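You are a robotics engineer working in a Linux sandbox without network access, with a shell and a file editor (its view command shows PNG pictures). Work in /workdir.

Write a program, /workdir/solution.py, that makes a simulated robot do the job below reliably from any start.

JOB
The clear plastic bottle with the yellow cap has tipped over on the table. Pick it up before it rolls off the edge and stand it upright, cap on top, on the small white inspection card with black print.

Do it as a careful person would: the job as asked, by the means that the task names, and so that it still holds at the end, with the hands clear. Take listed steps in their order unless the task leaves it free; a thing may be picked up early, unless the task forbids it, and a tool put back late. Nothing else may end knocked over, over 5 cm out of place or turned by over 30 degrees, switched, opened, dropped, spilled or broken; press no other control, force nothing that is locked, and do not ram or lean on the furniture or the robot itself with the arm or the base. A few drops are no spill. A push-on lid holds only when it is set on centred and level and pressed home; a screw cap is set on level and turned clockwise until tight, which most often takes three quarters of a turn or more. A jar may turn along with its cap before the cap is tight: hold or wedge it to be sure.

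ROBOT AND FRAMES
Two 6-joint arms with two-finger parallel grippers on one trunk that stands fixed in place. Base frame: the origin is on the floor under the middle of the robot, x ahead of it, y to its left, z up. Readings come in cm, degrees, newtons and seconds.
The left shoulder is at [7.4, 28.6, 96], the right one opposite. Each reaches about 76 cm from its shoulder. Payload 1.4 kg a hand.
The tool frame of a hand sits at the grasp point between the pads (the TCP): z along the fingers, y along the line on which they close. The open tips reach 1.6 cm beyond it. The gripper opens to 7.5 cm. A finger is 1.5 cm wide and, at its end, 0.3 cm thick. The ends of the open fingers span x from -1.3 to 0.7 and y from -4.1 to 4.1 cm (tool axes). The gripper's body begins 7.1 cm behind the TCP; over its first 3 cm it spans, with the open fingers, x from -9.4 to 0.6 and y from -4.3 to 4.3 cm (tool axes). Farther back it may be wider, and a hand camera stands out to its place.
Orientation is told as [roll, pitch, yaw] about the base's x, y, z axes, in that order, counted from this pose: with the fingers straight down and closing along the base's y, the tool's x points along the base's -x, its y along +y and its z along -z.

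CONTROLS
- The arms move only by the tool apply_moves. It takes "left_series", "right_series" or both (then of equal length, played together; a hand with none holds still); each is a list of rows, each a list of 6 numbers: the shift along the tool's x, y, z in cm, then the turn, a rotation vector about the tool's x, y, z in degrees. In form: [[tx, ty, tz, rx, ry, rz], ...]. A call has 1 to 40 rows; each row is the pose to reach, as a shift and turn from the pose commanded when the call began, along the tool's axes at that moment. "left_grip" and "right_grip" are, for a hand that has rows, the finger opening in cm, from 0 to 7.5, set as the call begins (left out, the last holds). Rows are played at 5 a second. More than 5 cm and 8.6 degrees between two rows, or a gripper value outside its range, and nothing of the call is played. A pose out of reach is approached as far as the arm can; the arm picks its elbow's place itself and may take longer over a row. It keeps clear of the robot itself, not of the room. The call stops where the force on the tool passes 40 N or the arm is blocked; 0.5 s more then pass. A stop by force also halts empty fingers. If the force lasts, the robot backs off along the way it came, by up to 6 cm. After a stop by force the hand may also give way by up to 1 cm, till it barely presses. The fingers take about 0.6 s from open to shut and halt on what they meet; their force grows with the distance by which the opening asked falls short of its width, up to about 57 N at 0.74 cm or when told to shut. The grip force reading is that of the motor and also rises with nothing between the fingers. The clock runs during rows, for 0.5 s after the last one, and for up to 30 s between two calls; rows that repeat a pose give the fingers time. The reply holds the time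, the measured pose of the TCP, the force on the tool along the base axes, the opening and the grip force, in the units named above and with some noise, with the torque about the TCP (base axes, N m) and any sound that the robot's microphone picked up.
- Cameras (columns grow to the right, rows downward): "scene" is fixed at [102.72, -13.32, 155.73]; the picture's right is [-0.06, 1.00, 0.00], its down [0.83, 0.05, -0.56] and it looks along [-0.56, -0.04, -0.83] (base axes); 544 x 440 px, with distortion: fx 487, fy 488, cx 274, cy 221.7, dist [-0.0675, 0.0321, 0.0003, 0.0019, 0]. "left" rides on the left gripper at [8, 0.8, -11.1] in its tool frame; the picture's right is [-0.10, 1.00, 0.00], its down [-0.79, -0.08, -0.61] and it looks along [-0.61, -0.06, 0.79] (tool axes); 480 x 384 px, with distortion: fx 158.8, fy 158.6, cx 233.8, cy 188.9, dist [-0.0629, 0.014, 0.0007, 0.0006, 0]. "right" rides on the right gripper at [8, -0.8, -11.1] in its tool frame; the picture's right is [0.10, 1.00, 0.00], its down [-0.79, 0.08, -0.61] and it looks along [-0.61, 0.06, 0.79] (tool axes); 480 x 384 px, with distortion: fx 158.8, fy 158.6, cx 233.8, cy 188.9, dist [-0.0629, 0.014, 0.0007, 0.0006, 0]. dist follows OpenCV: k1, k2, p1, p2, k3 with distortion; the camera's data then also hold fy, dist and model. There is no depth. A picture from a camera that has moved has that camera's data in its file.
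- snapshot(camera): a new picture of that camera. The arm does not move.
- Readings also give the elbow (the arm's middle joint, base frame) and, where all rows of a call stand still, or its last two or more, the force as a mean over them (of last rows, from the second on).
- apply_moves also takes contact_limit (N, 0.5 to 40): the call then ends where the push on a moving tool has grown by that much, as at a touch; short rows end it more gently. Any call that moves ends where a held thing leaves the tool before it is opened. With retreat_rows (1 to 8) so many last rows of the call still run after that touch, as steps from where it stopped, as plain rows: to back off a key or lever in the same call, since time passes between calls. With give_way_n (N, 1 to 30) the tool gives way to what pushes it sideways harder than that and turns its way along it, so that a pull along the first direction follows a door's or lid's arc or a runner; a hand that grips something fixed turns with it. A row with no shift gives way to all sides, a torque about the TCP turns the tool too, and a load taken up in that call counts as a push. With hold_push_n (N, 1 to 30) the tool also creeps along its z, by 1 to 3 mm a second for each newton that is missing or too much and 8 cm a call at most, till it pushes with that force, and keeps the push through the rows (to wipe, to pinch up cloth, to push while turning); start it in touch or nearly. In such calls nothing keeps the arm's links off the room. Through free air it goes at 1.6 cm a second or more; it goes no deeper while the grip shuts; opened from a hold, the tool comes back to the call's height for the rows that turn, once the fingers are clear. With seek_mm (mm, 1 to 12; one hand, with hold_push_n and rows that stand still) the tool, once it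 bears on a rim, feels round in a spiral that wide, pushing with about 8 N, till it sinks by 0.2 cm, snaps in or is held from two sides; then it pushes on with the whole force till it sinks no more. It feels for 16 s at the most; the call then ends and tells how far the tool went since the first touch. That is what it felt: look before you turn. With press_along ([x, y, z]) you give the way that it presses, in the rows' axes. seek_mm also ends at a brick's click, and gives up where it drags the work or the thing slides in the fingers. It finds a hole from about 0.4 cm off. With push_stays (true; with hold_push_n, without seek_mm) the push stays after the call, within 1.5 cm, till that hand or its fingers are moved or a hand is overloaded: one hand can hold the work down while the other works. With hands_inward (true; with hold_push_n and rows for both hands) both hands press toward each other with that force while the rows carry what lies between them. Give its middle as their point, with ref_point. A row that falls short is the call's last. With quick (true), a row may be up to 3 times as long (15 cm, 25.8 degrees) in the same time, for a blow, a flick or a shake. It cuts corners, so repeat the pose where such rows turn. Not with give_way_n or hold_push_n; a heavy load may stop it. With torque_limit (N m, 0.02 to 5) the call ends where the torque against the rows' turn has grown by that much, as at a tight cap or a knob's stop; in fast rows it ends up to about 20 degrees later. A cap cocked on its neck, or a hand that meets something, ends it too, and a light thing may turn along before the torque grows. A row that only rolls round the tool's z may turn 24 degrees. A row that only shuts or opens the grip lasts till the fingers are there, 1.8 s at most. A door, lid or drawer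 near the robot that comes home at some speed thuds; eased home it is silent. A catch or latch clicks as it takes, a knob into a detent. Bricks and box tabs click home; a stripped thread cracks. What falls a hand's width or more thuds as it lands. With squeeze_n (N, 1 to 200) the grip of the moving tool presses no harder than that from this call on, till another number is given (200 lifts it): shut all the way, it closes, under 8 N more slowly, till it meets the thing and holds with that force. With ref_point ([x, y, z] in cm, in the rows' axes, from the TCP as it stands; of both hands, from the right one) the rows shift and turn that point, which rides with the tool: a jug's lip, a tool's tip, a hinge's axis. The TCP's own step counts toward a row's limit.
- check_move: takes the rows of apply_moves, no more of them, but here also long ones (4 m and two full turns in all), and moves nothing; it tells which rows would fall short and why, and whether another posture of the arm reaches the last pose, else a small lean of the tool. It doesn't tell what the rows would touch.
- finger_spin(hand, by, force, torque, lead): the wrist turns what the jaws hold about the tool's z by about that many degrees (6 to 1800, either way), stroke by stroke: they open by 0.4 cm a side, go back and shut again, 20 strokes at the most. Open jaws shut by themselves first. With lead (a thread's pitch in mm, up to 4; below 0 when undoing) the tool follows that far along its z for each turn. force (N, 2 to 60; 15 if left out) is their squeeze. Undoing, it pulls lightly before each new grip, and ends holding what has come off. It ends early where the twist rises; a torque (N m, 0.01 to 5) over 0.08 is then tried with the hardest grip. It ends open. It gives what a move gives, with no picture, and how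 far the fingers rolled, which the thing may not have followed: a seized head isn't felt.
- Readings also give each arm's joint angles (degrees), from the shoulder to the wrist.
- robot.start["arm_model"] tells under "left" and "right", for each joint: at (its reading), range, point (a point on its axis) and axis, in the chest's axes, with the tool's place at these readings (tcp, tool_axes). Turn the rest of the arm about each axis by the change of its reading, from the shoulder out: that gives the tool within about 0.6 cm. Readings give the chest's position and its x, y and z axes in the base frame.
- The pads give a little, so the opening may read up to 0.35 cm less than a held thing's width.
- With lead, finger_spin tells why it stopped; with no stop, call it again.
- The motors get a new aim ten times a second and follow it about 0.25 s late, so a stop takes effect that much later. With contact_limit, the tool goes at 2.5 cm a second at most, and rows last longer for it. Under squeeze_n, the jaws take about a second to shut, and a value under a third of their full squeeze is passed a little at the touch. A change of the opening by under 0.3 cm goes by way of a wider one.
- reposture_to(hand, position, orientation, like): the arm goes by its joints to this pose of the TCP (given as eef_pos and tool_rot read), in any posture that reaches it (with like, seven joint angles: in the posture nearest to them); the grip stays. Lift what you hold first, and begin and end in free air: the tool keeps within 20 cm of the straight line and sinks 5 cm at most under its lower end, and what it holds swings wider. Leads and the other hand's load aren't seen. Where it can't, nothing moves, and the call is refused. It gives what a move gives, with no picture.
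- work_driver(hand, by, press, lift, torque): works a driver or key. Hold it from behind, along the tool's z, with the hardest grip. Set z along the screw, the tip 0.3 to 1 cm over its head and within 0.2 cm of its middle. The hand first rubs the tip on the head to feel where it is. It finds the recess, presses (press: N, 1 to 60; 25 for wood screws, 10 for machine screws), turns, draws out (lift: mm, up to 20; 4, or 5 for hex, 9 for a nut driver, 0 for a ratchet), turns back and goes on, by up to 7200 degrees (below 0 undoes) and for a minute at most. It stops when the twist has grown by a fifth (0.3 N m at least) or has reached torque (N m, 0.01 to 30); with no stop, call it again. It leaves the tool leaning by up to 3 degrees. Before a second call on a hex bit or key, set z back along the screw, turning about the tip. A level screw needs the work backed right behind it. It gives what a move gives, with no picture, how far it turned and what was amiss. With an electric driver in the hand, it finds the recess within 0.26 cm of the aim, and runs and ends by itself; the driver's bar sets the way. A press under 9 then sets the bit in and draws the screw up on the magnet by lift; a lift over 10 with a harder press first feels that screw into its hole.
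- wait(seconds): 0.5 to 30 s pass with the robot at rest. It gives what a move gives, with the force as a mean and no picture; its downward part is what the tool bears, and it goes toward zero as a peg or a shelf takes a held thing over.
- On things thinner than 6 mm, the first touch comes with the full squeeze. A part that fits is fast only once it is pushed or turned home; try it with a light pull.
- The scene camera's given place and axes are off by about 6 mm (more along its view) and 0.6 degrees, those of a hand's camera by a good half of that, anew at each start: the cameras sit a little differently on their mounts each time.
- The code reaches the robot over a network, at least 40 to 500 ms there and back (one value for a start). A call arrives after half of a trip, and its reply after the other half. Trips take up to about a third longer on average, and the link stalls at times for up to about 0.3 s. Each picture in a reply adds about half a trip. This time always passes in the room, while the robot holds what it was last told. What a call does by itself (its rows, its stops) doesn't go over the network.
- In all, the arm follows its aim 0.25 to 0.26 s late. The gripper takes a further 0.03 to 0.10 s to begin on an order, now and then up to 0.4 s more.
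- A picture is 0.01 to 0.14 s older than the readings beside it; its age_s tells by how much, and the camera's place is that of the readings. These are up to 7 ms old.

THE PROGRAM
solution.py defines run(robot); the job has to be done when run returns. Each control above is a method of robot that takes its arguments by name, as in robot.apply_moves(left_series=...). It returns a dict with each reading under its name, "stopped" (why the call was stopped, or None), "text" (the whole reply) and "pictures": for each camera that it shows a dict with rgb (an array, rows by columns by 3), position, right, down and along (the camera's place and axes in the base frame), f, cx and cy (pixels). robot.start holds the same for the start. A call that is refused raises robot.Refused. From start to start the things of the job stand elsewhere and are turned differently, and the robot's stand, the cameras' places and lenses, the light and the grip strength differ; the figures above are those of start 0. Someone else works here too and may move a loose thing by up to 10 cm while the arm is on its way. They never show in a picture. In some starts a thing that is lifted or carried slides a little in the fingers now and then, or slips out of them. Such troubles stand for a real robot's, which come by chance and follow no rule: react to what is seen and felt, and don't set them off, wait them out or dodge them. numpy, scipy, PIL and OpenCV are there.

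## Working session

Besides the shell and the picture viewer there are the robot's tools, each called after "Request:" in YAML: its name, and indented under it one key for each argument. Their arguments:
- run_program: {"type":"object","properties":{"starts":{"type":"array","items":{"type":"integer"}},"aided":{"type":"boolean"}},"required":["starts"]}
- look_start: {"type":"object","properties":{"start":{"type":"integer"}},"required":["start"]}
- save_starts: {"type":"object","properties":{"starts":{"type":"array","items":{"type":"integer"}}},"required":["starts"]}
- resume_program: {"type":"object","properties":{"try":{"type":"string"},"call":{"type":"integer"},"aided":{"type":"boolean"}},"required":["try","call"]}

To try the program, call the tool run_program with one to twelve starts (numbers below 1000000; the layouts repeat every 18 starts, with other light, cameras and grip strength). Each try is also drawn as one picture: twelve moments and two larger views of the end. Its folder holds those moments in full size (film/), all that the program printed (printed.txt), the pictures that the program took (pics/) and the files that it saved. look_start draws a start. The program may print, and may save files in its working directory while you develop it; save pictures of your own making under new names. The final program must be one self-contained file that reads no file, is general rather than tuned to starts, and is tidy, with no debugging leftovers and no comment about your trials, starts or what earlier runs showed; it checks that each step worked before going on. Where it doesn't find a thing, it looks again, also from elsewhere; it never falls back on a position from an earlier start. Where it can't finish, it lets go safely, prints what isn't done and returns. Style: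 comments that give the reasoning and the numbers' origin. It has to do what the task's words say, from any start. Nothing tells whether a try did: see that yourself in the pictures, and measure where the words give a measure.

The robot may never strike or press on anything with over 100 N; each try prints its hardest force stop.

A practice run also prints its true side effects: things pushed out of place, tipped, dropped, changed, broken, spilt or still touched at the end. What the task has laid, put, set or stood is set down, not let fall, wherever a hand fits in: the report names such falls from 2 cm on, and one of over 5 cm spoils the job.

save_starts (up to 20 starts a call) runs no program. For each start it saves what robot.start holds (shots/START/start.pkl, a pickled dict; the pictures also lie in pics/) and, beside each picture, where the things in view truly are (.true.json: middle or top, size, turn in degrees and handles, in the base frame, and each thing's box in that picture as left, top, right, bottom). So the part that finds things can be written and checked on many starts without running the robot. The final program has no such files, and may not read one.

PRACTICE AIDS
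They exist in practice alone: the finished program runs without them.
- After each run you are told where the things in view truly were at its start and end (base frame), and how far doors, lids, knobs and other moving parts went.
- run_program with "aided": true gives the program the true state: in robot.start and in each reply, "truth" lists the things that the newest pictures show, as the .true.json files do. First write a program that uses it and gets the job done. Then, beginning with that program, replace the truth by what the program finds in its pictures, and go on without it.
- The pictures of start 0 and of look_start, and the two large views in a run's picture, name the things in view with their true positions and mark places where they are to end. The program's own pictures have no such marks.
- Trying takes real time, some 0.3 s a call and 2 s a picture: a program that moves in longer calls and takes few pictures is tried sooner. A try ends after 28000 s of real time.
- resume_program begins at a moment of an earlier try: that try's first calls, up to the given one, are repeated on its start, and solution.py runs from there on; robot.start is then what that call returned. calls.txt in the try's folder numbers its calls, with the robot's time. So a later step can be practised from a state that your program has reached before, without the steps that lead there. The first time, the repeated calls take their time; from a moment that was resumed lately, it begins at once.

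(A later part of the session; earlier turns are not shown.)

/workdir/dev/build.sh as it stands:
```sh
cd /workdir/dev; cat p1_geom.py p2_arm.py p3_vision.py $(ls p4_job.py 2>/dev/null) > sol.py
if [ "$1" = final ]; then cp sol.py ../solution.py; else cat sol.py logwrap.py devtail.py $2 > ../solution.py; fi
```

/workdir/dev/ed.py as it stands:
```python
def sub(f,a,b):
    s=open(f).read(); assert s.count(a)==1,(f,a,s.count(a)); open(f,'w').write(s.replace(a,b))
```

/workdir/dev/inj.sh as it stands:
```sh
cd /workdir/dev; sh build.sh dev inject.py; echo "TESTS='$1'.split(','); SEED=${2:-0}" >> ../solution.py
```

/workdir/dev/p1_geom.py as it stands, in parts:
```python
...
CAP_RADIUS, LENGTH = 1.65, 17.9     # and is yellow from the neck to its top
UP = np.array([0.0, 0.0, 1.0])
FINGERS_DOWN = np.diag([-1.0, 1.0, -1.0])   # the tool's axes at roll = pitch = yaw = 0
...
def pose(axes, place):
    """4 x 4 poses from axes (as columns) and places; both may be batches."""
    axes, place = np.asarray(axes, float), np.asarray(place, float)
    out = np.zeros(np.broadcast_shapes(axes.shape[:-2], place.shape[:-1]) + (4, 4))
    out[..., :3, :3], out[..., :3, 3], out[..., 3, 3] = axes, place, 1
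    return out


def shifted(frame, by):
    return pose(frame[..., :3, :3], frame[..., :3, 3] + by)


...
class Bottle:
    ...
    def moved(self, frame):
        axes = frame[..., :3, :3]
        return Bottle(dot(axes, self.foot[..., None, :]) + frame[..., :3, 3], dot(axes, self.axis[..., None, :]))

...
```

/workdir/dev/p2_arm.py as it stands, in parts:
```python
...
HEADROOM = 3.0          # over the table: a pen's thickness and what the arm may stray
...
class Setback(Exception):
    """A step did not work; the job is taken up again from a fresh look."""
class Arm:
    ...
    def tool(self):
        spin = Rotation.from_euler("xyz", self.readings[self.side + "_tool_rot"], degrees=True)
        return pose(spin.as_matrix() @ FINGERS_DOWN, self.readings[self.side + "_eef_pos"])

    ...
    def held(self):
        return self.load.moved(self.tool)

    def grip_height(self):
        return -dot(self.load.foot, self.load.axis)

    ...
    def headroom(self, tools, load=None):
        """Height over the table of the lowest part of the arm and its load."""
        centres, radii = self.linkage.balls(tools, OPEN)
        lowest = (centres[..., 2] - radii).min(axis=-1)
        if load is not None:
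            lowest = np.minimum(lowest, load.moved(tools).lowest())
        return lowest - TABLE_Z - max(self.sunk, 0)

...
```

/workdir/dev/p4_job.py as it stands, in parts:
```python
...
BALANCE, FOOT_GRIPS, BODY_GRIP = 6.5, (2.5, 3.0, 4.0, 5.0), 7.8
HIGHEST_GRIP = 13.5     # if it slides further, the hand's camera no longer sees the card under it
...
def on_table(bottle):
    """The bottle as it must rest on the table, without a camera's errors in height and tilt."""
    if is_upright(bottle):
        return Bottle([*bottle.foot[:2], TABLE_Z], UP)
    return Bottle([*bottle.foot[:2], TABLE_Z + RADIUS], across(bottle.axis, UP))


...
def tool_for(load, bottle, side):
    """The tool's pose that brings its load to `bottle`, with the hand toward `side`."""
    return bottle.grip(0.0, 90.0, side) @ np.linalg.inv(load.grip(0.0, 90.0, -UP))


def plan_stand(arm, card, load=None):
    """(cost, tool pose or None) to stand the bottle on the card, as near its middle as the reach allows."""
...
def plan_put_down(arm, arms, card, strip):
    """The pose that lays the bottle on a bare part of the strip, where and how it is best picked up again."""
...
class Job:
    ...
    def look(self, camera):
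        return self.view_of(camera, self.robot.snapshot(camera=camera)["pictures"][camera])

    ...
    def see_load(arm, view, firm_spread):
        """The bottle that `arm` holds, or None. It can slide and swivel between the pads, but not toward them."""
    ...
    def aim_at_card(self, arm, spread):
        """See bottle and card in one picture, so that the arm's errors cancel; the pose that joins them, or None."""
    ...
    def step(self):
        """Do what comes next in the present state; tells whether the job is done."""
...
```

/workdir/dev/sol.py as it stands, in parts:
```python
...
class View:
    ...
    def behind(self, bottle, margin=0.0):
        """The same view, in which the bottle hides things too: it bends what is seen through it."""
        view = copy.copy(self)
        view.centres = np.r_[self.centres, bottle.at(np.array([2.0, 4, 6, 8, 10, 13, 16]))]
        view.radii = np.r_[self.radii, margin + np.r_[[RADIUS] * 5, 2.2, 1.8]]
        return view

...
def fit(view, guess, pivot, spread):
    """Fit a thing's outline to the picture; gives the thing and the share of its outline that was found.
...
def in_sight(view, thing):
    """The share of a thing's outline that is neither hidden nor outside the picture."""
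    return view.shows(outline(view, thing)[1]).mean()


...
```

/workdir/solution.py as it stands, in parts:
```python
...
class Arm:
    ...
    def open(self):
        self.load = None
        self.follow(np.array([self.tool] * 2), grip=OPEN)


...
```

```bash
cd /workdir/dev && sed -n 1,420p p4_job.py
```

```text
# ---------------------------------------------------------------------------
# Choosing grips and poses
# ---------------------------------------------------------------------------
# Heights above the bottle's foot. The first hand grips as near the balance as its reach
# allows; the second 1 cm clear of the first one's fingers, and still on the straight part.
BALANCE, FOOT_GRIPS, BODY_GRIP = 6.5, (2.5, 3.0, 4.0, 5.0), 7.8
HIGHEST_GRIP = 13.5     # if it slides further, the hand's camera no longer sees the card under it
# With the bottle upright the fingers then point 25 degrees down: the hand's
# camera stays 3 cm above the table and the arm loses little of its reach.
STAND_SLANT = 115.0
SLIP_ROOM = 3.5     # about as far as a bottle rolls that slips out of a slow hand
LOOK_BACK = 10.0    # from this far behind its grip a hand's camera sees the whole bottle


def combinations(*choices):
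    """Every combination of the choices, as one flat array for each."""
    return [grid.ravel() for grid in np.meshgrid(*(np.asarray(c, float) for c in choices), indexing="ij")]


def round_axis(axis, side, degrees):
    """The direction `side`, turned about `axis`."""
    return dot(turn(np.asarray(degrees)[..., None] * axis), np.asarray(side)[..., None, :])


def is_upright(bottle):
    return bottle.axis[2] > 0.7


def on_table(bottle):
    """The bottle as it must rest on the table, without a camera's errors in height and tilt."""
    if is_upright(bottle):
        return Bottle([*bottle.foot[:2], TABLE_Z], UP)
    return Bottle([*bottle.foot[:2], TABLE_Z + RADIUS], across(bottle.axis, UP))


def levelling(card):
    """The move that takes a camera's errors in height and tilt out of the card's pose."""
    axes = swing(card[:3, 2], UP)
    return pose(axes, [*card[:2, 3], CARD_Z] - axes @ card[:3, 3])


def tool_for(load, bottle, side):
    """The tool's pose that brings its load to `bottle`, with the hand toward `side`."""
    return bottle.grip(0.0, 90.0, side) @ np.linalg.inv(load.grip(0.0, 90.0, -UP))


def plan_stand(arm, card, load=None):
    """(cost, tool pose or None) to stand the bottle on the card, as near its middle as the reach allows."""
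    if load is None:
        bottle = Bottle(np.zeros(3), UP)
        load = bottle.moved(np.linalg.inv(bottle.grip(BODY_GRIP, STAND_SLANT, heading(0.0))))
    x, y, spin = combinations(range(-3, 4), [-0.8, 0, 0.8], range(-20, 21, 10))
    bottles = Bottle(np.c_[x, y, 0 * x], UP).moved(card)
    tools = tool_for(load, bottles, round_axis(UP, arm.linkage.swivel - card[:3, 3], spin))
    slack, room = arm.linkage.slack(tools), arm.headroom(levelling(card) @ tools) + max(arm.sunk, 0)
    cost = np.hypot(x / 2, 2 * y) + abs(spin) / 10 + np.maximum(6 - slack, 0) / 2
    cost[(slack < 0) | (room < 1.0)] = np.inf
    return cost.min(), tools[cost.argmin()] if np.isfinite(cost.min()) else None


def pick_pose(arm, bottle, height, slant, lean):
    """A lying bottle is gripped from above, a standing one from the shoulder's side; `lean` turns about its axis."""
    side = arm.linkage.swivel - bottle.foot if is_upright(bottle) else UP
    tools = bottle.grip(height, slant, round_axis(bottle.axis, side, lean))
    # A leaning hand grips less deeply, to keep its lower finger off the table.
    return shifted(tools, (0.03 * np.maximum(np.abs(lean) - 8, 0))[..., None] * across(UP, bottle.axis))


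def look_pose(grip):
    """Behind and above a grip, so that the camera sees over the bottle's foot to the cap."""
    return shifted(backed(grip, LOOK_BACK), 6.0 * UP)


def best_pick(arm, bottle, edge, heights, slants, liked_slant):
    """(cost, (height, slant, lean)) of the best grip among the choices; the cost is infinite if none will do."""
    height, slant, lean = combinations(heights, slants, range(-32, 33, 4))
    tools = pick_pose(arm, bottle, height, slant, lean)
    slack = np.minimum(arm.linkage.slack(tools), arm.linkage.slack(look_pose(tools)))
    centres, radii = arm.linkage.balls(pick_pose(arm, on_table(bottle), height, slant, lean), OPEN)
    room = np.hypot(np.maximum(edge - centres[..., 0], 0), np.maximum(centres[..., 2] - TABLE_Z, 0)) - radii
    # The fingers are guided by eye and may come close; parts far from them stray more.
    fingers, others = room[:, radii < 1].min(axis=1), room[:, radii >= 1].min(axis=1)
    cost = (abs(slant - liked_slant) / 15 + (lean / 12) ** 2 + (height - BALANCE) ** 2 / 5
            + np.maximum(15 - slack, 0) / 8 + np.maximum(2.5 - others, 0))
    cost[(slack < 0) | (fingers < 0.1) | (others < 1.0)] = np.inf
    best = cost.argmin()
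    return cost[best], (height[best], slant[best], lean[best])


def plan_pick(arms, bottle, card, edge):
    """(cost, arm, grip, choices): to stand the bottle up, else to hand it over, else only to shift it."""
    stands = [2 * plan_stand(arm, card)[0] for arm in arms]
    plans = []
    for arm, itself, other in zip(arms, stands, stands[::-1]):
        kinds = [(40, [2.0, 3.5, 5.5, BODY_GRIP], np.r_[-155:-20:10, 25:160:10], 60)]
        kinds.append((itself, [BODY_GRIP], [STAND_SLANT - 5, STAND_SLANT], STAND_SLANT))
        if not is_upright(bottle):
            kinds.append((10 + other, FOOT_GRIPS, range(24, 82, 3), 51))
        for extra, *choices in kinds:
            cost, grip = best_pick(arm, on_table(bottle), edge, *choices)
            plans.append((cost + extra, arm, grip, choices))
    return min(plans, key=lambda plan: plan[0])


def room_between(first, second):
    return (cdist(first[0], second[0]) - first[1][:, None] - second[1]).min()


class Strip:
    """The table's free front strip: the x of its edge, and the places on it where other things lie."""

    def __init__(self, edge, clutter):
        self.edge, self.clutter = edge, clutter

    def hazard(self, bottles):
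        """By how many cm each bottle, seen from above, is too near the edge or another thing for a harmless slip."""
        spine = np.stack([bottles.at(height)[..., :2] for height in np.linspace(2, LENGTH - 2, 6)])
        apart = cdist(spine.reshape(-1, 2), self.clutter[:, :2]).min(axis=1, initial=99).reshape(spine.shape[:-1])
        return np.maximum(RADIUS + SLIP_ROOM - np.minimum(apart, spine[..., 0] - self.edge).min(axis=0), 0)

    def overshoot(self, bottles):
        """By how many cm each bottle reaches beyond the strip's back."""
        return np.maximum(bottles.foot[..., 0], bottles.at(LENGTH)[..., 0]) - self.edge - STRIP


def plan_handover(giver, taker, strip, discord=0.0):
    """(the giver's pose, the side from which the taker grips), or None.

    The bottle points slantwise to the taker's side, low over the table and well
    inside its edge, so that a slip is a short fall. The giver holds it from
    above; the taker comes from the robot's side, a quarter turn round the
    bottle, where the two hands are farthest apart. `discord` leads from a place
    by the giver's readings to the same place by the taker's.
    """
    inside, y, z, yaw, rise, lean, apart = combinations(
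        range(1, 12), [-6, -2, 2, 6], [83, 84.5, 86, 87.5], [45, 55, 65], [10, 20, 30], [-12, 0, 12], [70, 85])
    way = giver.outward
    axis = unit(heading(-way * yaw) + np.tan(np.radians(rise))[:, None] * UP)
    bottles = Bottle(np.c_[strip.edge + inside, way * y, z], axis)
    sides = round_axis(axis, UP, way * (lean + apart))
    gives = tool_for(giver.load, bottles, round_axis(axis, UP, way * lean))
    takes = shifted(bottles.grip(BODY_GRIP, STAND_SLANT, sides), discord)
    slack = np.min([giver.linkage.slack(gives), giver.linkage.slack(backed(gives, LOOK_BACK)),
                    taker.linkage.slack(takes), taker.linkage.slack(backed(takes, LOOK_BACK))], axis=0)
    room = np.minimum(giver.headroom(gives, giver.load), taker.headroom(takes))
    cost = (0.8 * bottles.at(BODY_GRIP)[:, 2] - 0.4 * inside + 1.5 * strip.hazard(bottles) + yaw / 20 - apart / 15
            + np.maximum(25 - slack, 0) / 4)
    cost[(slack < 12) | (room < HEADROOM) | (strip.overshoot(bottles) > -2)] = np.inf
    for i in np.argsort(cost)[:np.isfinite(cost).sum()]:
        if room_between(giver.linkage.balls(gives[i], OPEN), taker.linkage.balls(takes[i], OPEN)) > 1.0:
            return gives[i], sides[i]
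    return None


def plan_carry(arm, goal, strip):
    """A slow way for the held bottle, bowed away from the edge where that keeps it from over other things."""
    path = arm.way(arm.tool, goal, arm.load, 1.2)
    bow, peak = combinations(np.arange(0, 6.1, 0.5), [0.1, 0.25, 0.4, 0.55, 0.7])
    shapes = np.array([np.interp(np.linspace(0, 1, len(path)), [0, at, 1], [0, 1, 0]) for at in peak])
    paths = shifted(path, (bow[:, None] * np.sin(shapes * np.pi / 2))[..., None] * heading(0.0))
    bottles = arm.load.moved(paths)
    cost = np.mean(strip.hazard(bottles) ** 2, axis=1) + 0.02 * bow
    # The first is the straight way; no other may be worse in reach, or come nearer to what stands behind the strip.
    for excess in (-arm.linkage.slack(paths), strip.overshoot(bottles)):
        cost[excess.max(axis=1) > max(excess[0].max(), 0)] = np.inf
    return paths[cost.argmin()]


def plan_put_down(arm, arms, card, strip):
    """The pose that lays the bottle on a bare part of the strip, where and how it is best picked up again."""
    x, y, yaw, lean = combinations([9, 12, 15], range(-24, 25, 6), range(-180, 180, 15), [0, -12, 12, -24, 24])
    middles = np.c_[strip.edge + x, y, np.full(len(x), TABLE_Z + RADIUS + arm.sunk)]
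    bottles = Bottle(middles - LENGTH / 2 * heading(yaw), heading(yaw))
    tools = tool_for(arm.load, bottles, round_axis(bottles.axis, UP, lean))
    on_card = Strip(0.0, carry(card, np.mgrid[-4:5:4, -1:2:2, :1].reshape(3, -1).T)).hazard(bottles)
    # Lying along the edge it could roll off, lying across it cannot.
    cost = abs(lean) / 12 + 2 * abs(bottles.axis[:, 1]) + abs(yaw) / 45 + 2 * strip.hazard(bottles) + on_card
    cost[(arm.linkage.slack(tools) < 5) | (arm.headroom(tools) < 0.1 + min(arm.sunk, 0))] = np.inf
    cost[strip.overshoot(bottles) > 0] = np.inf
    good = np.argsort(cost)[:min(np.isfinite(cost).sum(), 150)]
    if not len(good):
        return shifted(arm.tool, -arm.headroom(arm.tool, arm.load) * UP)
    return tools[min(good, key=lambda i: cost[i] + plan_pick(arms, bottles[i], card, 0.0)[0])]


def plan_card_look(arm, goal, strip):
    """A pose beside and before the standing pose, from which the held bottle does not hide the card."""
    back, aside = combinations([0, 2, 4, 6], [-7, -5, 5, 7])
    ahead = unit(across(goal[:3, 2], UP))
    tools = shifted(goal, aside[:, None] * np.cross(UP, ahead) - back[:, None] * ahead)
    tools = shifted(tools, (HEADROOM - arm.headroom(tools, arm.load))[:, None] * UP)
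    cost = (2 * strip.hazard(arm.load.moved(tools)) + np.maximum(5 - arm.linkage.slack(tools), 0)
            + 0.1 * np.linalg.norm(tools[:, :3, 3] - arm.tool[:3, 3], axis=1) - 0.4 * (back + abs(aside)))
    return tools[cost.argmin()]


# ---------------------------------------------------------------------------
# The job
# ---------------------------------------------------------------------------
SCENE_SPREAD, HAND_SPREAD = (0.7, 1.5), (1.5, 4.0)    # cm and degrees by which a camera misplaces the table
MAX_SETBACKS = 10
MAX_STEPS = 30


class Job:
    def __init__(self, robot):
        self.robot = robot
        readings = dict(robot.start)
        self.arms = [Arm(robot, side, readings) for side in ("left", "right")]
        self.card = self.edge = self.strip = None
        self.setbacks = 0
        self.first_views = {name: self.view_of(name, picture) for name, picture in robot.start["pictures"].items()}

    def other(self, arm):
        return self.arms[1 - self.arms.index(arm)]

    def holder(self):
        return next((arm for arm in self.arms if arm.load is not None), None)

    # ----- looking -----
    def view_of(self, camera, picture):
        view = View(picture, *(np.concatenate(part) for part in zip(*(arm.balls() for arm in self.arms))))
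        for arm in self.arms:
            if arm.side == camera:
                if arm.gap > OPEN - 0.2:
                    arm.mount_votes += mount_votes(view, arm.tool, arm.outward)
                if np.ndim(arm.mount_votes):
                    view.place = view.place + MOUNT_SHIFTS[arm.mount_votes.argmax()] @ view.axes
        return view

    def look(self, camera):
        return self.view_of(camera, self.robot.snapshot(camera=camera)["pictures"][camera])

    def overviews(self):
        """Views of the table: the fixed camera's, then for as long as needed the hands' from several places."""
        yield self.first_views.pop("scene", None) or self.look("scene"), SCENE_SPREAD
        for place in ([54, 18, 100], [52, 36, 104], [50, 4, 106]):
            for arm in self.arms:
                self.send_free(arm, pose(turn([0, -35, 0]) @ FINGERS_DOWN, np.multiply(place, [1, arm.outward, 1])))
                yield self.look(arm.side), HAND_SPREAD

    def survey(self):
        """Find the bottle, the card and the table's edge; also tells whether the bottle stands on the card."""
        found = None
        for view, spread in self.overviews():
            bottle = find_bottle(view, spread)
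            card = self.locate_card(view.behind(bottle) if bottle else view, spread)
            if bottle and card is not None and stands_on(bottle, card):
                return bottle, True
            if bottle:
                found = bottle, view
            if found and self.card is not None:
                # An upright bottle may be on the card already, and an unclear edge may show from a hand.
                if (card is not None or not is_upright(found[0])) and (self.edge or spread == HAND_SPREAD):
                    break
        if found is None or self.card is None:
            raise Setback("the %s is not to be seen" % ("card" if found else "bottle"))
        bottle, view = found
        # With no edge in sight, the table is only known to reach as far as the things on it do.
        edge = self.edge or min(self.card[0, 3] - 7, bottle.foot[0] - 4)
        self.strip = Strip(edge, find_clutter(view, edge, bottle, self.card))
        return bottle, False

    def locate_card(self, view, spread):
        card = find_card(view, spread, self.card)
        if card is not None:
            self.card = levelling(card) @ card
            self.edge = self.edge or find_edge(view, card[0, 3] - 3)
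        return card

    def find_card_again(self, arm):
        """Look for the card past the held bottle; failing that, put the bottle down to get a clear view."""
        for camera, spread in ((arm.side, HAND_SPREAD), ("scene", SCENE_SPREAD)):
            if self.locate_card(self.look(camera).behind(arm.held()), spread) is not None:
                return
        self.put_down(arm)

    def still_stands(self, bottle):
        """A last look with the hands clear; only a sight of the bottle elsewhere counts against the close look."""
        view = self.look("scene")
        seen, share = fit_bottle(view, on_table(bottle), heading(0.0), (2.0, SCENE_SPREAD[1]), (2.0, SCENE_SPREAD[1]))
        if share < 0.6:
            return find_bottle(view, SCENE_SPREAD) is None
        card = self.locate_card(view.behind(seen), SCENE_SPREAD)
        return card is None or stands_on(seen, card)

    @staticmethod
    def see_load(arm, view, firm_spread):
        """The bottle that `arm` holds, or None. It can slide and swivel between the pads, but not toward them."""
        held, best, needed = arm.held(), None, 0.6
        for slid, *loose_spread in ((0, 0.8, 5), (0, 1.5, 12), (0, 2.5, 22), (1.5, 0.8, 8), (3, 0.8, 8)):
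            height = arm.grip_height() + slid
            if height > SHOULDER - 0.5:
                firm_spread = max(firm_spread[0], 0.6), 9.0     # from its shoulder on it can rock, too
            bottle, share = fit_bottle(view, Bottle(held.at(-slid), held.axis), arm.tool[:3, 1],
                                       firm_spread, loose_spread, height)
            if share > needed:
                best, needed = bottle, share + 0.04     # a larger slide has to fit clearly better
        return best

    # ----- getting out of the way -----
    def send_free(self, arm, goal):
        """Send an empty hand somewhere, after the other one has made way if need be."""
        other = self.other(arm)
        room = min(room_between(arm.linkage.balls(tool, OPEN), other.balls()) for tool in arm.way(arm.tool, goal))
        if room < 6 and other.load is None:
            self.park(other)
        arm.travel(goal)

    @staticmethod
    def park(arm):
        """Draw an empty hand back to its own side, off the table."""
        goal = pose(turn([0, -15, 0]) @ FINGERS_DOWN, [34, 30 * arm.outward, 100])
        if arm.off(goal) > 1.0:
            arm.travel(goal, within=3.0)

    def clear_away(self):
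        """Open the empty hands, draw them back along their fingers and park them."""
        for arm in self.arms:
            if arm.load is None:
                if arm.gap < OPEN - 0.2:
                    arm.open()
                if arm.tool[0, 3] > 50:
                    arm.follow(line(arm.tool, backed(arm.tool, 7.0), 1.5))
                self.park(arm)

    # ----- the steps -----
    def pick(self, bottle):
        """Grip the bottle where it rests, with two looks through the hand's camera on the way, and lift it."""
        edge, surveyed = self.edge or 0.0, bottle
        cost, arm, grip, choices = plan_pick(self.arms, bottle, self.card, edge)
        if not np.isfinite(cost):
            raise Setback("the bottle lies where no hand can grip it")
        self.send_free(arm, look_pose(pick_pose(arm, on_table(bottle), *grip)))
        firm = heading(0.0) if is_upright(bottle) else UP
        view = self.look(arm.side)
        bottle, share = fit_bottle(view, on_table(bottle), firm, (1.2, 3.5), (1.7, 5.0), grip[0])
        if share < 0.65:
            raise Setback("the bottle is no longer where it was seen")
        # The bottle ties this arm's readings to the table, and its camera shows what the bottle hid before.
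        arm.sunk, by = (bottle.at(grip[0]) - on_table(bottle).at(grip[0]))[2], bottle.foot - surveyed.foot
        near = find_clutter(view, self.strip.edge + by[0], bottle, shifted(self.card, by), TABLE_Z + arm.sunk)
        self.strip = Strip(self.strip.edge + by[0], np.r_[self.strip.clutter + by, near])
        cost, better = best_pick(arm, bottle, edge, *choices)
        if np.isfinite(cost):
            grip = better
        arm.move(shifted(backed(pick_pose(arm, bottle, *grip), 5.5), 1.5 * across(UP, bottle.axis)), 1.5, 0.8)
        bottle, share = fit_bottle(self.look(arm.side), bottle, firm, (0.5, 1.5), (0.7, 2.5), grip[0])
        if share < 0.6:
            raise Setback("the bottle is no longer before the fingers")
        arm.move(pick_pose(arm, bottle, *grip))
        if not arm.shut(bottle):
            raise Setback("the fingers missed the bottle")
        arm.follow(line(arm.tool, shifted(arm.tool, HEADROOM * UP), 1.0))

    def hand_over(self, giver, plan):
        """Pass the bottle to the other hand, which finds it with its own camera."""
        taker = self.other(giver)
        for _ in range(3):
            offer, side = plan
            giver.follow(plan_carry(giver, offer, self.strip))
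            taker.travel(shifted(backed(giver.held().grip(BODY_GRIP, STAND_SLANT, side), LOOK_BACK), UP))
            bottle = self.see_load(giver, self.look(taker.side), (1.0, 4.0))
            if bottle is None:
                raise Setback("the %s hand does not see the bottle it is offered" % taker.side)
            take = bottle.grip(BODY_GRIP, STAND_SLANT, side)
            if taker.headroom(take) > 1.0 and taker.linkage.slack(take) > 0:
                break
            giver.take_as_held(bottle)      # it is lower or farther than was thought: offer it anew
            plan = plan_handover(giver, taker, self.strip, bottle.at(BODY_GRIP) - giver.held().at(BODY_GRIP)) or plan
        else:
            raise Setback("the bottle cannot be brought within the %s hand's reach" % taker.side)
        taker.move(backed(take, 5.5), 1.5)
        bottle, share = fit_bottle(self.look(taker.side), bottle, giver.tool[:3, 1], (0.5, 2.0), (0.7, 4.0), BODY_GRIP)
        if share < 0.5:
            raise Setback("the offered bottle is no longer before the fingers")
        taker.move(bottle.grip(BODY_GRIP, STAND_SLANT, side))
        if not taker.shut(bottle):
            raise Setback("the %s hand missed the offered bottle" % taker.side)
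        taker.sunk = giver.sunk + (taker.held().at(giver.grip_height()) - giver.held().at(giver.grip_height()))[2]
        giver.open()
        self.clear_away()

    @staticmethod
    def touch_down(arm, goal):
        """Lower the bottle until the hand stays behind its command, which shows that the table bears it."""
        for deeper in np.arange(0.3, 3.5, 0.6):
            arm.follow(line(arm.tool, shifted(goal, -deeper * UP), 0.35, 1.0))
            if arm.tool[2, 3] - (goal[2, 3] - deeper) > 0.55:
                # Pressing has bent the wrist and tilted the bottle: ease off at the height that was found.
                arm.follow(line(arm.tool, shifted(goal, (arm.tool - goal)[2, 3] * UP), 0.35, 1.0), resting=True)
                return
        raise Setback("the table was not felt under the bottle")

    def aim_at_card(self, arm, spread):
        """See bottle and card in one picture, so that the arm's errors cancel; the pose that joins them, or None."""
        view = self.look(arm.side)
        bottle = self.see_load(arm, view, (0.3, 1.5))
        if bottle is None:
            raise Setback("the bottle is not to be seen in the %s hand" % arm.side)
        arm.load = bottle.moved(np.linalg.inv(arm.tool))
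        card, share = fit(view.behind(bottle), self.card, pose(np.eye(3), arm.tool[:3, 3]), np.array(spread))
        if share < 0.75:
            return None
        self.card = card
        return plan_stand(arm, card, arm.load)[1]

    def stand(self, arm):
        """Stand the held bottle on the card, let go and draw back; tells whether it is seen to stand there."""
        goal = plan_stand(arm, self.card, arm.load)[1]
        arm.follow(plan_carry(arm, plan_card_look(arm, goal, self.strip), self.strip))
        goal = self.aim_at_card(arm, (1.5, 1.5, 0.8, 3.0, 3.0, 3.0))
        if goal is not None:
            arm.move(shifted(goal, 1.8 * UP), 0.8)
            goal = self.aim_at_card(arm, (0.4, 0.4, 0.4, 1.0, 1.0, 1.0))
        if goal is None:
            self.find_card_again(arm)
            raise Setback("the card is no longer where it was seen")
```

```bash
cd /workdir/dev && sed -n 420,520p p4_job.py; cat inject.py; cat devtail.py; cat logwrap.py; cat ed.py
```

```text
            raise Setback("the card is no longer where it was seen")
        self.touch_down(arm, goal)
        bottle = self.let_go(arm)
        view = self.look(arm.side)
        bottle, bottle_share = fit_bottle(view, bottle, arm.tool[:3, 1], (1.0, 3.0), (1.0, 3.0))
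        card, card_share = fit(view.behind(bottle), self.card, self.card, np.array([1.0, 1.0, 0.5, 1.5, 1.5, 4.0]))
        self.clear_away()
        return bottle_share > 0.6 and card_share > 0.65 and stands_on(bottle, card) and self.still_stands(bottle)

    def let_go(self, arm):
        """Open, and draw back with the bottle midway between the fingers, as it may settle to one side."""
        bottle, height = arm.held(), arm.grip_height()
        arm.open()
        seen, share = fit_bottle(self.look(arm.side), bottle, arm.tool[:3, 1], (0.5, 3.0), (0.6, 3.0), height)
        start = arm.tool
        if share > 0.6:
            bottle = seen
            start = shifted(start, np.clip(dot(seen.at(height) - start[:3, 3], start[:3, 1]), -0.8, 0.8) * start[:3, 1])
        clear = backed(start, 5.0)
        arm.follow(np.concatenate([line(arm.tool, start, 0.3), line(start, clear, 0.8),
                                   line(clear, backed(start, LOOK_BACK + 2))]))
        return bottle

    def put_down(self, arm):
        """Put the bottle back on the table, to grip it afresh."""
        goal = plan_put_down(arm, self.arms, self.card, self.strip)
        arm.follow(plan_carry(arm, shifted(goal, HEADROOM * UP), self.strip))
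        self.touch_down(arm, goal)
        self.let_go(arm)
        self.park(arm)

    def step(self):
        """Do what comes next in the present state; tells whether the job is done."""
        arm = self.holder()
        if arm is None:
            bottle, done = self.survey()
            if done:
                return True
            self.pick(bottle)
        elif arm.grip_height() > HIGHEST_GRIP:
            self.put_down(arm)
        elif plan_stand(arm, self.card, arm.load)[1] is not None:
            return self.stand(arm)
        else:
            taker = self.other(arm)
            plan = plan_stand(taker, self.card)[1] is not None and plan_handover(arm, taker, self.strip)
            if plan:
                self.hand_over(arm, plan)
            else:
                self.put_down(arm)
        return False

    def attempt(self, action, times=1):
        """Run an action until it ends without a setback; gives its result, or None if it never did."""
        for _ in range(times):
            try:
                return action()
            except (Setback, self.robot.Refused) as trouble:
                print("Setback: %s." % trouble)
                self.setbacks += 1
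        return None

    def work(self):
        for _ in range(MAX_STEPS):
            done = self.attempt(self.step)
            if done is None:
                self.attempt(self.clear_away, 3)
            if done or self.setbacks >= MAX_SETBACKS:
                break
        return done

    def finish(self):
        """Leave nothing in the hands and the hands clear of everything."""
        if self.holder() is not None:
            self.put_down(self.holder())
        self.clear_away()


def stands_on(bottle, card):
    """Upright, with the flat of its foot (2.2 cm in radius) on the card, to within 0.4 cm."""
    foot = carry(np.linalg.inv(card), bottle.foot[None])[0]
    return bool(angle(bottle.axis, card[:3, 2]) < 12 and np.all(abs(foot[:2]) < CARD_SIZE / 2 - 1.8))


def run(robot):
    job = Job(robot)
    done = job.work()
    job.attempt(job.finish, 3)
    print("The bottle stands on the card." if done else "Not done: the bottle does not stand on the card.")

# practice only: faults put in on purpose to exercise the recovery paths
import zlib
_run2=run
def run(robot):
    rng=np.random.default_rng(zlib.crc32(robot.start['pictures']['scene']['rgb'].tobytes())+SEED)
    test=TESTS[rng.integers(len(TESTS))]; once=[True]; keep={k:getattr(Job,k) for k in('survey','touch_down','step','aim_at_card')}; fol=Arm.follow
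    by=heading(rng.uniform(0,360))*rng.uniform(3,10); part=rng.uniform(.3,1)
    count=[0]; at=rng.integers(1,16)
    print('TEST',test,by[:2] if test in('bottle','card') else round(part,2))
    def first():
        was=once[0]; once[0]=False; return was
    def survey(self):
        b,done=keep['survey'](self)
        if test=='bottle' and first(): b=Bottle(b.foot+by*[-1 if by[0]>2 else 1,1,1],b.axis)
        if test=='card' and first(): self.card=shifted(self.card,by*[-1 if self.card[0,3]+by[0]>76 else 1,1,1])
        return b,done
    def touch_down(arm,goal):
        if test=='beside' and first():
            goal=shifted(goal,np.array([0,-11.5,0])); arm.move(shifted(goal,2*UP))
        return keep['touch_down'](arm,goal)
    def follow(self,path,resting=False,grip=None):
        if self.load is not None and len(path)>15 and test==self.side and first():
            n=int(len(path)*part); fol(self,path[:n]); load=self.load; self.load=None
            self.send(np.array([self.aim]*3),grip=6.6); self.send(np.array([self.aim]*3),grip=0.0); self.load=load; path=path[n-1:]
        count[0]+=1
        if test=='adrift' and count[0]>=at and first():
            fol(self,path[:len(path)//2+1],resting,grip); print('adrift at',[f.name for f in traceback.extract_stack()][-5:-1])
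            self.aim,self.adrift=self.linkage.tool_at(self.linkage.solve(self.tool)[0]-self.sag()),True; raise Setback('test')
        return fol(self,path,resting,grip)
    def step(self):
        if test=='put' and self.holder() is not None and first(): self.put_down(self.holder()); return False
        return keep['step'](self)
    Job.survey=survey; Job.touch_down=staticmethod(touch_down); Job.step=step; Arm.follow=follow
    try: _run2(robot)
    finally:
        Job.survey=keep['survey']; Job.touch_down=staticmethod(keep['touch_down']); Job.step=keep['step']; Arm.follow=fol

_run=run; _fit=fit; FITS=[]
def fit(view,guess,pivot,spread):
    t,s=_fit(view,guess,pivot,spread); st=[f.name for f in traceback.extract_stack()][-5:-1]
    FITS.append(dict(i=len(SPY.log)-1,share=s,stack=st,place=view.place,thing=(t.foot,t.axis) if isinstance(t,Bottle) else t,guess=(guess.foot,guess.axis) if isinstance(t,Bottle) else guess))
    return t,s
def run(robot):
    global SPY
    SPY=Spy(robot); FITS.clear()
    try: _run(SPY)
    finally: SPY.save(); pickle.dump(FITS,open('fits.pkl','wb'))


import pickle, traceback
np.set_printoptions(precision=1,suppress=True,linewidth=170)
class Spy:
    def __init__(s,robot):
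        s._r=robot; s.start=robot.start; s.Refused=robot.Refused; s.log=[]; s.tag='start'; s.rd=dict(robot.start); s.truth={}; s.note(robot.start,'start',{})
    def note(s,r,name,kw):
        s.rd.update({k:v for k,v in r.items() if k!='pictures'})
        s.fresh={t['name']:t for t in r.get('truth') or []}; s.truth.update(s.fresh)
        st=[f.name for f in traceback.extract_stack()]; st=st[st.index('run')+1:-2] if 'run' in st else st
        tool={h:pose(Rotation.from_euler('xyz',s.rd[h+'_tool_rot'],degrees=True).as_matrix()@FINGERS_DOWN,s.rd[h+'_eef_pos']) for h in('left','right')}
        s.log.append(dict(tag=s.tag,name=name,kw=dict(kw),r=r,truth=s.fresh,tool=tool,stack=st,time=s.rd['time_s'],gap={h:s.rd[h+'_finger_gap'] for h in tool}))
    def __getattr__(s,n):
        def f(**kw):
            r=getattr(s._r,n)(**kw); s.note(r,n,kw); return r
        return f
    def save(s): pickle.dump(s.log,open('log.pkl','wb'))
def sub(f,a,b):
    s=open(f).read(); assert s.count(a)==1,(f,a,s.count(a)); open(f,'w').write(s.replace(a,b))
```

```bash
cd /workdir/dev && cat > e30.py <<'EOF'
from ed import sub
J='p4_job.py'; A='p2_arm.py'; G='p1_geom.py'
sub(G,"""UP = np.array""","""BALANCE = 6.5                       # height of its centre of mass
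UP = np.array""")
sub(J,"BALANCE, FOOT_GRIPS, BODY_GRIP = 6.5, (2.5, 3.0, 4.0, 5.0), 7.8","FOOT_GRIPS, BODY_GRIP = (2.5, 3.0, 4.0, 5.0), 7.8")
# 1
sub(J,"""    def aim_at_card(self, arm, spread):
        \"\"\"See bottle and card in one picture, so that the arm's errors cancel; the pose that joins them, or None.\"\"\"
        view = self.look(arm.side)
        bottle = self.see_load(arm, view, (0.3, 1.5))
        if bottle is None:
            raise Setback("the bottle is not to be seen in the %s hand" % arm.side)
        arm.load = bottle.moved(np.linalg.inv(arm.tool))
        card, share = fit(view.behind(bottle), self.card, pose(np.eye(3), arm.tool[:3, 3]), np.array(spread))
        if share < 0.75:
            return None
        self.card = card
        return plan_stand(arm, card, arm.load)[1]
""","""    def aim_at_card(self, arm, spread, just_seen=False):
        \"\"\"See bottle and card in one picture, so that the arm's errors cancel; the pose that joins them, or None.\"\"\"
        view = self.look(arm.side)
        if not self.check_load(arm, view):
            raise Setback("the bottle is not to be seen in the %s hand" % arm.side)
        view = view.behind(arm.held())
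        card, share = fit(view, self.card, pose(np.eye(3), arm.tool[:3, 3]), np.array(spread))
        if share > 0.75:
            self.card = card
        elif not just_seen or in_sight(view, self.card) > 0.25:     # a bottle that is held high hides nearly all of it
            return None
        return plan_stand(arm, self.card, arm.load)[1]
""")
sub(J,"goal = self.aim_at_card(arm, (0.4, 0.4, 0.4, 1.0, 1.0, 1.0))","goal = self.aim_at_card(arm, (0.4, 0.4, 0.4, 1.0, 1.0, 1.0), just_seen=True)")
sub(J,"""        return best

    # ----- getting""","""        return best

    def check_load(self, arm, view):
        \"\"\"Note how the bottle lies in the hand by the hand's own picture; tells whether it is seen there.\"\"\"
        bottle = self.see_load(arm, view, (0.3, 1.5))
        if bottle is not None:
            arm.load = bottle.moved(np.linalg.inv(arm.tool))
        return bottle is not None

    # ----- getting""")
# 2
sub(J,"""    tools = shifted(goal, aside[:, None] * np.cross(UP, ahead) - back[:, None] * ahead)
    tools = shifted(tools, (HEADROOM - arm.headroom(tools, arm.load))[:, None] * UP)
""","""    behind = back + 0.8 * max(arm.grip_height() - BODY_GRIP, 0)     # held higher, it hides more of the table
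    tools = shifted(goal, aside[:, None] * np.cross(UP, ahead) - behind[:, None] * ahead)
    tools = shifted(tools, (HEADROOM + 1.0 - arm.headroom(tools, arm.load))[:, None] * UP)
""")
EOF
python e30.py; sed -n '/^def plan_put_down/,/^def plan_card_look/p' p4_job.py; ls ../runs | tail -30; cat st.py
```

```text
def plan_put_down(arm, arms, card, strip):
    """The pose that lays the bottle on a bare part of the strip, where and how it is best picked up again."""
    x, y, yaw, lean = combinations([9, 12, 15], range(-24, 25, 6), range(-180, 180, 15), [0, -12, 12, -24, 24])
    middles = np.c_[strip.edge + x, y, np.full(len(x), TABLE_Z + RADIUS + arm.sunk)]
    bottles = Bottle(middles - LENGTH / 2 * heading(yaw), heading(yaw))
    tools = tool_for(arm.load, bottles, round_axis(bottles.axis, UP, lean))
    on_card = Strip(0.0, carry(card, np.mgrid[-4:5:4, -1:2:2, :1].reshape(3, -1).T)).hazard(bottles)
    # Lying along the edge it could roll off, lying across it cannot.
    cost = abs(lean) / 12 + 2 * abs(bottles.axis[:, 1]) + abs(yaw) / 45 + 2 * strip.hazard(bottles) + on_card
    cost[(arm.linkage.slack(tools) < 5) | (arm.headroom(tools) < 0.1 + min(arm.sunk, 0))] = np.inf
    cost[strip.overshoot(bottles) > 0] = np.inf
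    good = np.argsort(cost)[:min(np.isfinite(cost).sum(), 150)]
    if not len(good):
        return shifted(arm.tool, -arm.headroom(arm.tool, arm.load) * UP)
    return tools[min(good, key=lambda i: cost[i] + plan_pick(arms, bottles[i], card, 0.0)[0])]


def plan_card_look(arm, goal, strip):
013_start3
013_start4
013_start5
013_start8
013_start9
014_start0
014_start1
014_start10
014_start12
014_start15
014_start2
014_start3
014_start4
014_start5
014_start6
014_start7
014_start8
015_start1
015_start11
015_start12
015_start13
015_start14
015_start15
015_start16
015_start17
015_start20
015_start3
015_start4
015_start9
016_start13
from ft import *
import glob
np.set_printoptions(precision=1,suppress=True,linewidth=190)
for pat in sys.argv[1:]:
  for f in sorted(glob.glob(f'/workdir/runs/{pat}/log.pkl')):
    run=f.split('/')[-2]; L,F=fits(run)
    def last(*keys):
        for e in L[::-1]:
            if e['name']=='apply_moves' and all(k in e['stack'] for k in keys): return e
    def tb(e): return e['truth'].get('cleaner bottle',{}) if e else {}
    a,b,c=last('stand','travel') or last('stand','convey'),last('stand','move'),last('touch_down')
    B=[x for x in F if 'aim_at_card' in x['stack'] and isinstance(x['t'],S.Bottle)]; C=[x for x in F if 'aim_at_card' in x['stack'] and not isinstance(x['t'],S.Bottle)]
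    sw=lambda x: np.degrees(np.cross(x['g'].axis,x['t'].axis)@x['e']['tool'][x['cam']][:3,1])
    t=L[-1]['truth']; 
    off=np.subtract(t['cleaner bottle']['centre'],t['inspection card']['centre'])[:2] if 'inspection card' in t and 'cleaner bottle' in t else None
    print(run,'tilt',[tb(e).get('tilt') for e in(a,b,c)],'z',[round(tb(e).get('centre',[0,0,85])[2]-85,1) for e in(a,b,c)],'swivel',np.array([sw(x) for x in B[-2:]]),'share',[round(x['share'],2) for x in B[-2:]+C[-2:]],'card n',np.degrees(C[-1]['t'][:2,2]),'off',off)
```

```bash
cd /workdir/dev && cat > e31.py <<'EOF'
from ed import sub
J='p4_job.py'
sub(J,"""    if not len(good):
        return shifted(arm.tool, -arm.headroom(arm.tool, arm.load) * UP)
""","""    if not len(good):       # then right where it is, lying or standing, whichever is nearer
        return shifted(tool_for(arm.load, on_table(arm.held()), -arm.tool[:3, 2]), arm.sunk * UP)
""")
sub(J,"for deeper in np.arange(0.3, 3.5, 0.6):","for deeper in np.arange(0.3, 5.0, 0.6):")
sub(J,"""        goal = plan_put_down(arm, self.arms, self.card, self.strip)
""","""        if arm.grip_height() > BALANCE:     # from the foot, the camera sees too little of it to tell a slide
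            self.check_load(arm, self.look(arm.side))
        goal = plan_put_down(arm, self.arms, self.card, self.strip)
""")
sub(J,"""    def step(self):
        \"\"\"Do what comes next in the present state; tells whether the job is done.\"\"\"
""","""    def step(self):
        \"\"\"Do what comes next in the present state; tells whether the job is done.\"\"\"
""")
sub(J,"elif arm.grip_height() > HIGHEST_GRIP:","elif arm.grip_height() > HIGHEST_GRIP or self.setbacks_in_a_row >= 3:    # this grip is no good")
sub(J,"        self.setbacks = 0\n","        self.setbacks = self.setbacks_in_a_row = 0\n")
sub(J,"""            try:
                return action()
            except (Setback, self.robot.Refused) as trouble:
                print("Setback: %s." % trouble)
                self.setbacks += 1
        return None
""","""            try:
                result = action()
                self.setbacks_in_a_row = 0
                return result
            except (Setback, self.robot.Refused) as trouble:
                print("Setback: %s." % trouble)
                self.setbacks += 1
                self.setbacks_in_a_row += 1
        return None
""")
EOF
python e31.py; sh inj.sh right,right,left,card 2; python -c "import ast;ast.parse(open('/workdir/solution.py').read())"
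```

```text
(no output)
```

Request:
run_program:
  starts: [1,3,12,13,15,16,20,4,9,11]
  aided: true

```text
start 1: the program ran to its end; ended at 91 s after 51 calls; force stops 0; side effects: none; picture: runs/017_start1/film.png
truly, at the start (base frame, cm): cleaner bottle middle [72.8, 19.4, 78.8], turned -90.0 degrees; inspection card middle [67.4, 1.0, 76.1], turned -148.0 degrees; pen middle [61.5, 20.2, 76.4], turned -90.0 degrees
truly, at the end (base frame, cm): cleaner bottle middle [70.0, -0.4, 85.0], turned -138.0 degrees; inspection card middle [67.9, -1.9, 76.1], turned -150.0 degrees; pen middle [61.5, 20.2, 76.4], turned -90.0 degrees
TEST right 0.48
Setback: the bottle has slid in the right hand.
Setback: the card is no longer where it was seen.
The bottle stands on the card.

start 3: the program ran to its end; ended at 82 s after 48 calls; force stops 0; side effects: none; picture: runs/017_start3/film.png
truly, at the start (base frame, cm): cleaner bottle middle [67.8, 18.5, 78.8], turned -90.0 degrees; inspection card middle [58.3, -15.7, 76.1], turned 118.0 degrees; pen middle [56.5, 19.3, 76.4], turned -90.0 degrees
truly, at the end (base frame, cm): cleaner bottle middle [60.0, -16.0, 85.0], turned -146.0 degrees; inspection card middle [58.1, -16.0, 76.1], turned 118.0 degrees; bottle cap middle [60.0, -16.0, 93.2], turned -146.0 degrees; pen middle [56.5, 19.3, 76.4], turned -90.0 degrees
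TEST right 0.4
Setback: the card is no longer where it was seen.
The bottle stands on the card.

start 12: the program ran to its end; ended at 112 s after 60 calls; force stops 0; side effects: none; picture: runs/017_start12/film.png
truly, at the start (base frame, cm): cleaner bottle middle [72.7, -0.9, 78.9], turned -89.0 degrees; inspection card middle [72.9, -14.1, 76.1], turned -164.0 degrees; pen middle [61.5, -0.1, 76.4], turned -90.0 degrees
truly, at the end (base frame, cm): cleaner bottle middle [73.0, -14.0, 85.0], turned -141.0 degrees; inspection card middle [72.9, -14.1, 76.1], turned -164.0 degrees; bottle cap middle [73.0, -14.0, 93.2], turned -141.0 degrees
TEST left 0.5
Setback: the bottle slipped out of the left hand.
The bottle stands on the card.

start 13: the program ran to its end; ended at 116 s after 73 calls; force stops 0; side effects: none; picture: runs/017_start13/film.png
truly, at the start (base frame, cm): cleaner bottle middle [72.8, 0.9, 78.8], turned -90.0 degrees; inspection card middle [74.8, -23.4, 76.1], turned -178.0 degrees; pen middle [61.5, 1.6, 76.4], turned -90.0 degrees
truly, at the end (base frame, cm): cleaner bottle middle [75.2, -23.3, 85.0], turned -168.0 degrees; inspection card middle [74.9, -23.5, 76.1], turned -178.0 degrees; bottle cap middle [75.2, -23.3, 93.2], turned -168.0 degrees
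TEST right 0.96
Setback: the bottle has slid in the right hand.
The bottle stands on the card.

start 15: the program ran to its end; ended at 102 s after 61 calls; force stops 0; side effects: none; picture: runs/017_start15/film.png
truly, at the start (base frame, cm): cleaner bottle middle [72.8, 3.3, 78.8], turned -89.0 degrees; inspection card middle [69.6, -14.5, 76.1], turned -70.0 degrees; pen middle [61.5, 4.0, 76.4], turned -90.0 degrees
truly, at the end (base frame, cm): cleaner bottle middle [69.7, -14.4, 85.0], turned -153.0 degrees; inspection card middle [69.5, -14.5, 76.1], turned -70.0 degrees; bottle cap middle [69.7, -14.4, 93.2], turned -153.0 degrees
TEST left 0.8
Setback: the bottle slipped out of the left hand.
The bottle stands on the card.

start 16: the program ran to its end; ended at 107 s after 57 calls; force stops 0; side effects: none; picture: runs/017_start16/film.png
truly, at the start (base frame, cm): cleaner bottle middle [67.8, 24.5, 78.8], turned -90.0 degrees; inspection card middle [58.8, 6.9, 76.1], turned -26.0 degrees; pen middle [56.5, 25.3, 76.4], turned -90.0 degrees
truly, at the end (base frame, cm): cleaner bottle middle [58.5, 6.9, 85.0], turned -35.0 degrees; inspection card middle [58.5, 6.7, 76.1], turned -26.0 degrees; pen middle [56.5, 25.3, 76.4], turned -90.0 degrees; bottle cap middle [58.5, 6.9, 93.2], turned -35.0 degrees
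TEST right 0.61
Setback: the bottle slipped out of the left hand.
Setback: the bottle has slid in the right hand.
The bottle stands on the card.

start 20: the program ran to its end; ended at 147 s after 79 calls; force stops 0; side effects: none; picture: runs/017_start20/film.png
truly, at the start (base frame, cm): cleaner bottle middle [72.8, -1.4, 78.8], turned -90.0 degrees; inspection card middle [73.9, -17.5, 76.1], turned -165.0 degrees; pen middle [61.5, -0.7, 76.4], turned -90.0 degrees
truly, at the end (base frame, cm): cleaner bottle middle [74.6, -19.3, 85.0], turned 58.0 degrees; inspection card middle [75.6, -17.9, 76.1], turned -150.0 degrees; bottle cap middle [74.6, -19.3, 93.2], turned 58.0 degrees
TEST right 0.97
Setback: the bottle slipped out of the left hand.
Setback: the bottle slipped out of the left hand.
Setback: the bottle has slid in the right hand.
The bottle stands on the card.

start 4: the program ran to its end; ended at 92 s after 49 calls; force stops 0; side effects: none; picture: runs/017_start4/film.png
truly, at the start (base frame, cm): cleaner bottle middle [72.8, 0.9, 78.8], turned -90.0 degrees; inspection card middle [71.7, -10.3, 76.1], turned 20.0 degrees; pen middle [61.5, 1.6, 76.4], turned -90.0 degrees
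truly, at the end (base frame, cm): cleaner bottle middle [72.5, -10.9, 85.0], turned -143.0 degrees; inspection card middle [71.7, -10.3, 76.1], turned 20.0 degrees; bottle cap middle [72.5, -10.9, 93.2], turned -143.0 degrees
TEST right 0.88
Setback: the bottle has slid in the right hand.
The bottle stands on the card.

start 9: the program ran to its end; ended at 78 s after 49 calls; force stops 0; side effects: none; picture: runs/017_start9/film.png
truly, at the start (base frame, cm): cleaner bottle middle [77.8, 21.9, 78.8], turned -90.0 degrees; inspection card middle [73.7, -14.0, 76.1], turned -161.0 degrees
truly, at the end (base frame, cm): cleaner bottle middle [73.6, -14.7, 85.0], turned -160.0 degrees; inspection card middle [73.4, -14.1, 76.1], turned -161.0 degrees; pen middle [66.5, 22.6, 76.4], turned -90.0 degrees; bottle cap middle [73.6, -14.7, 93.2], turned -160.0 degrees
TEST right 0.87
Setback: the bottle has slid in the right hand.
The bottle stands on the card.

start 11: the program ran to its end; ended at 94 s after 59 calls; force stops 0; side effects: none; picture: runs/017_start11/film.png
truly, at the start (base frame, cm): cleaner bottle middle [72.8, 26.7, 78.8], turned -89.0 degrees; inspection card middle [74.5, -5.3, 76.1], turned -12.0 degrees; pen middle [61.5, 27.4, 76.4], turned -90.0 degrees
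truly, at the end (base frame, cm): cleaner bottle middle [74.6, -5.3, 85.0], turned -141.0 degrees; inspection card middle [74.4, -5.3, 76.1], turned -13.0 degrees; pen middle [61.5, 27.4, 76.4], turned -90.0 degrees
TEST left 0.67
Setback: the bottle slipped out of the left hand.
The bottle stands on the card.
```

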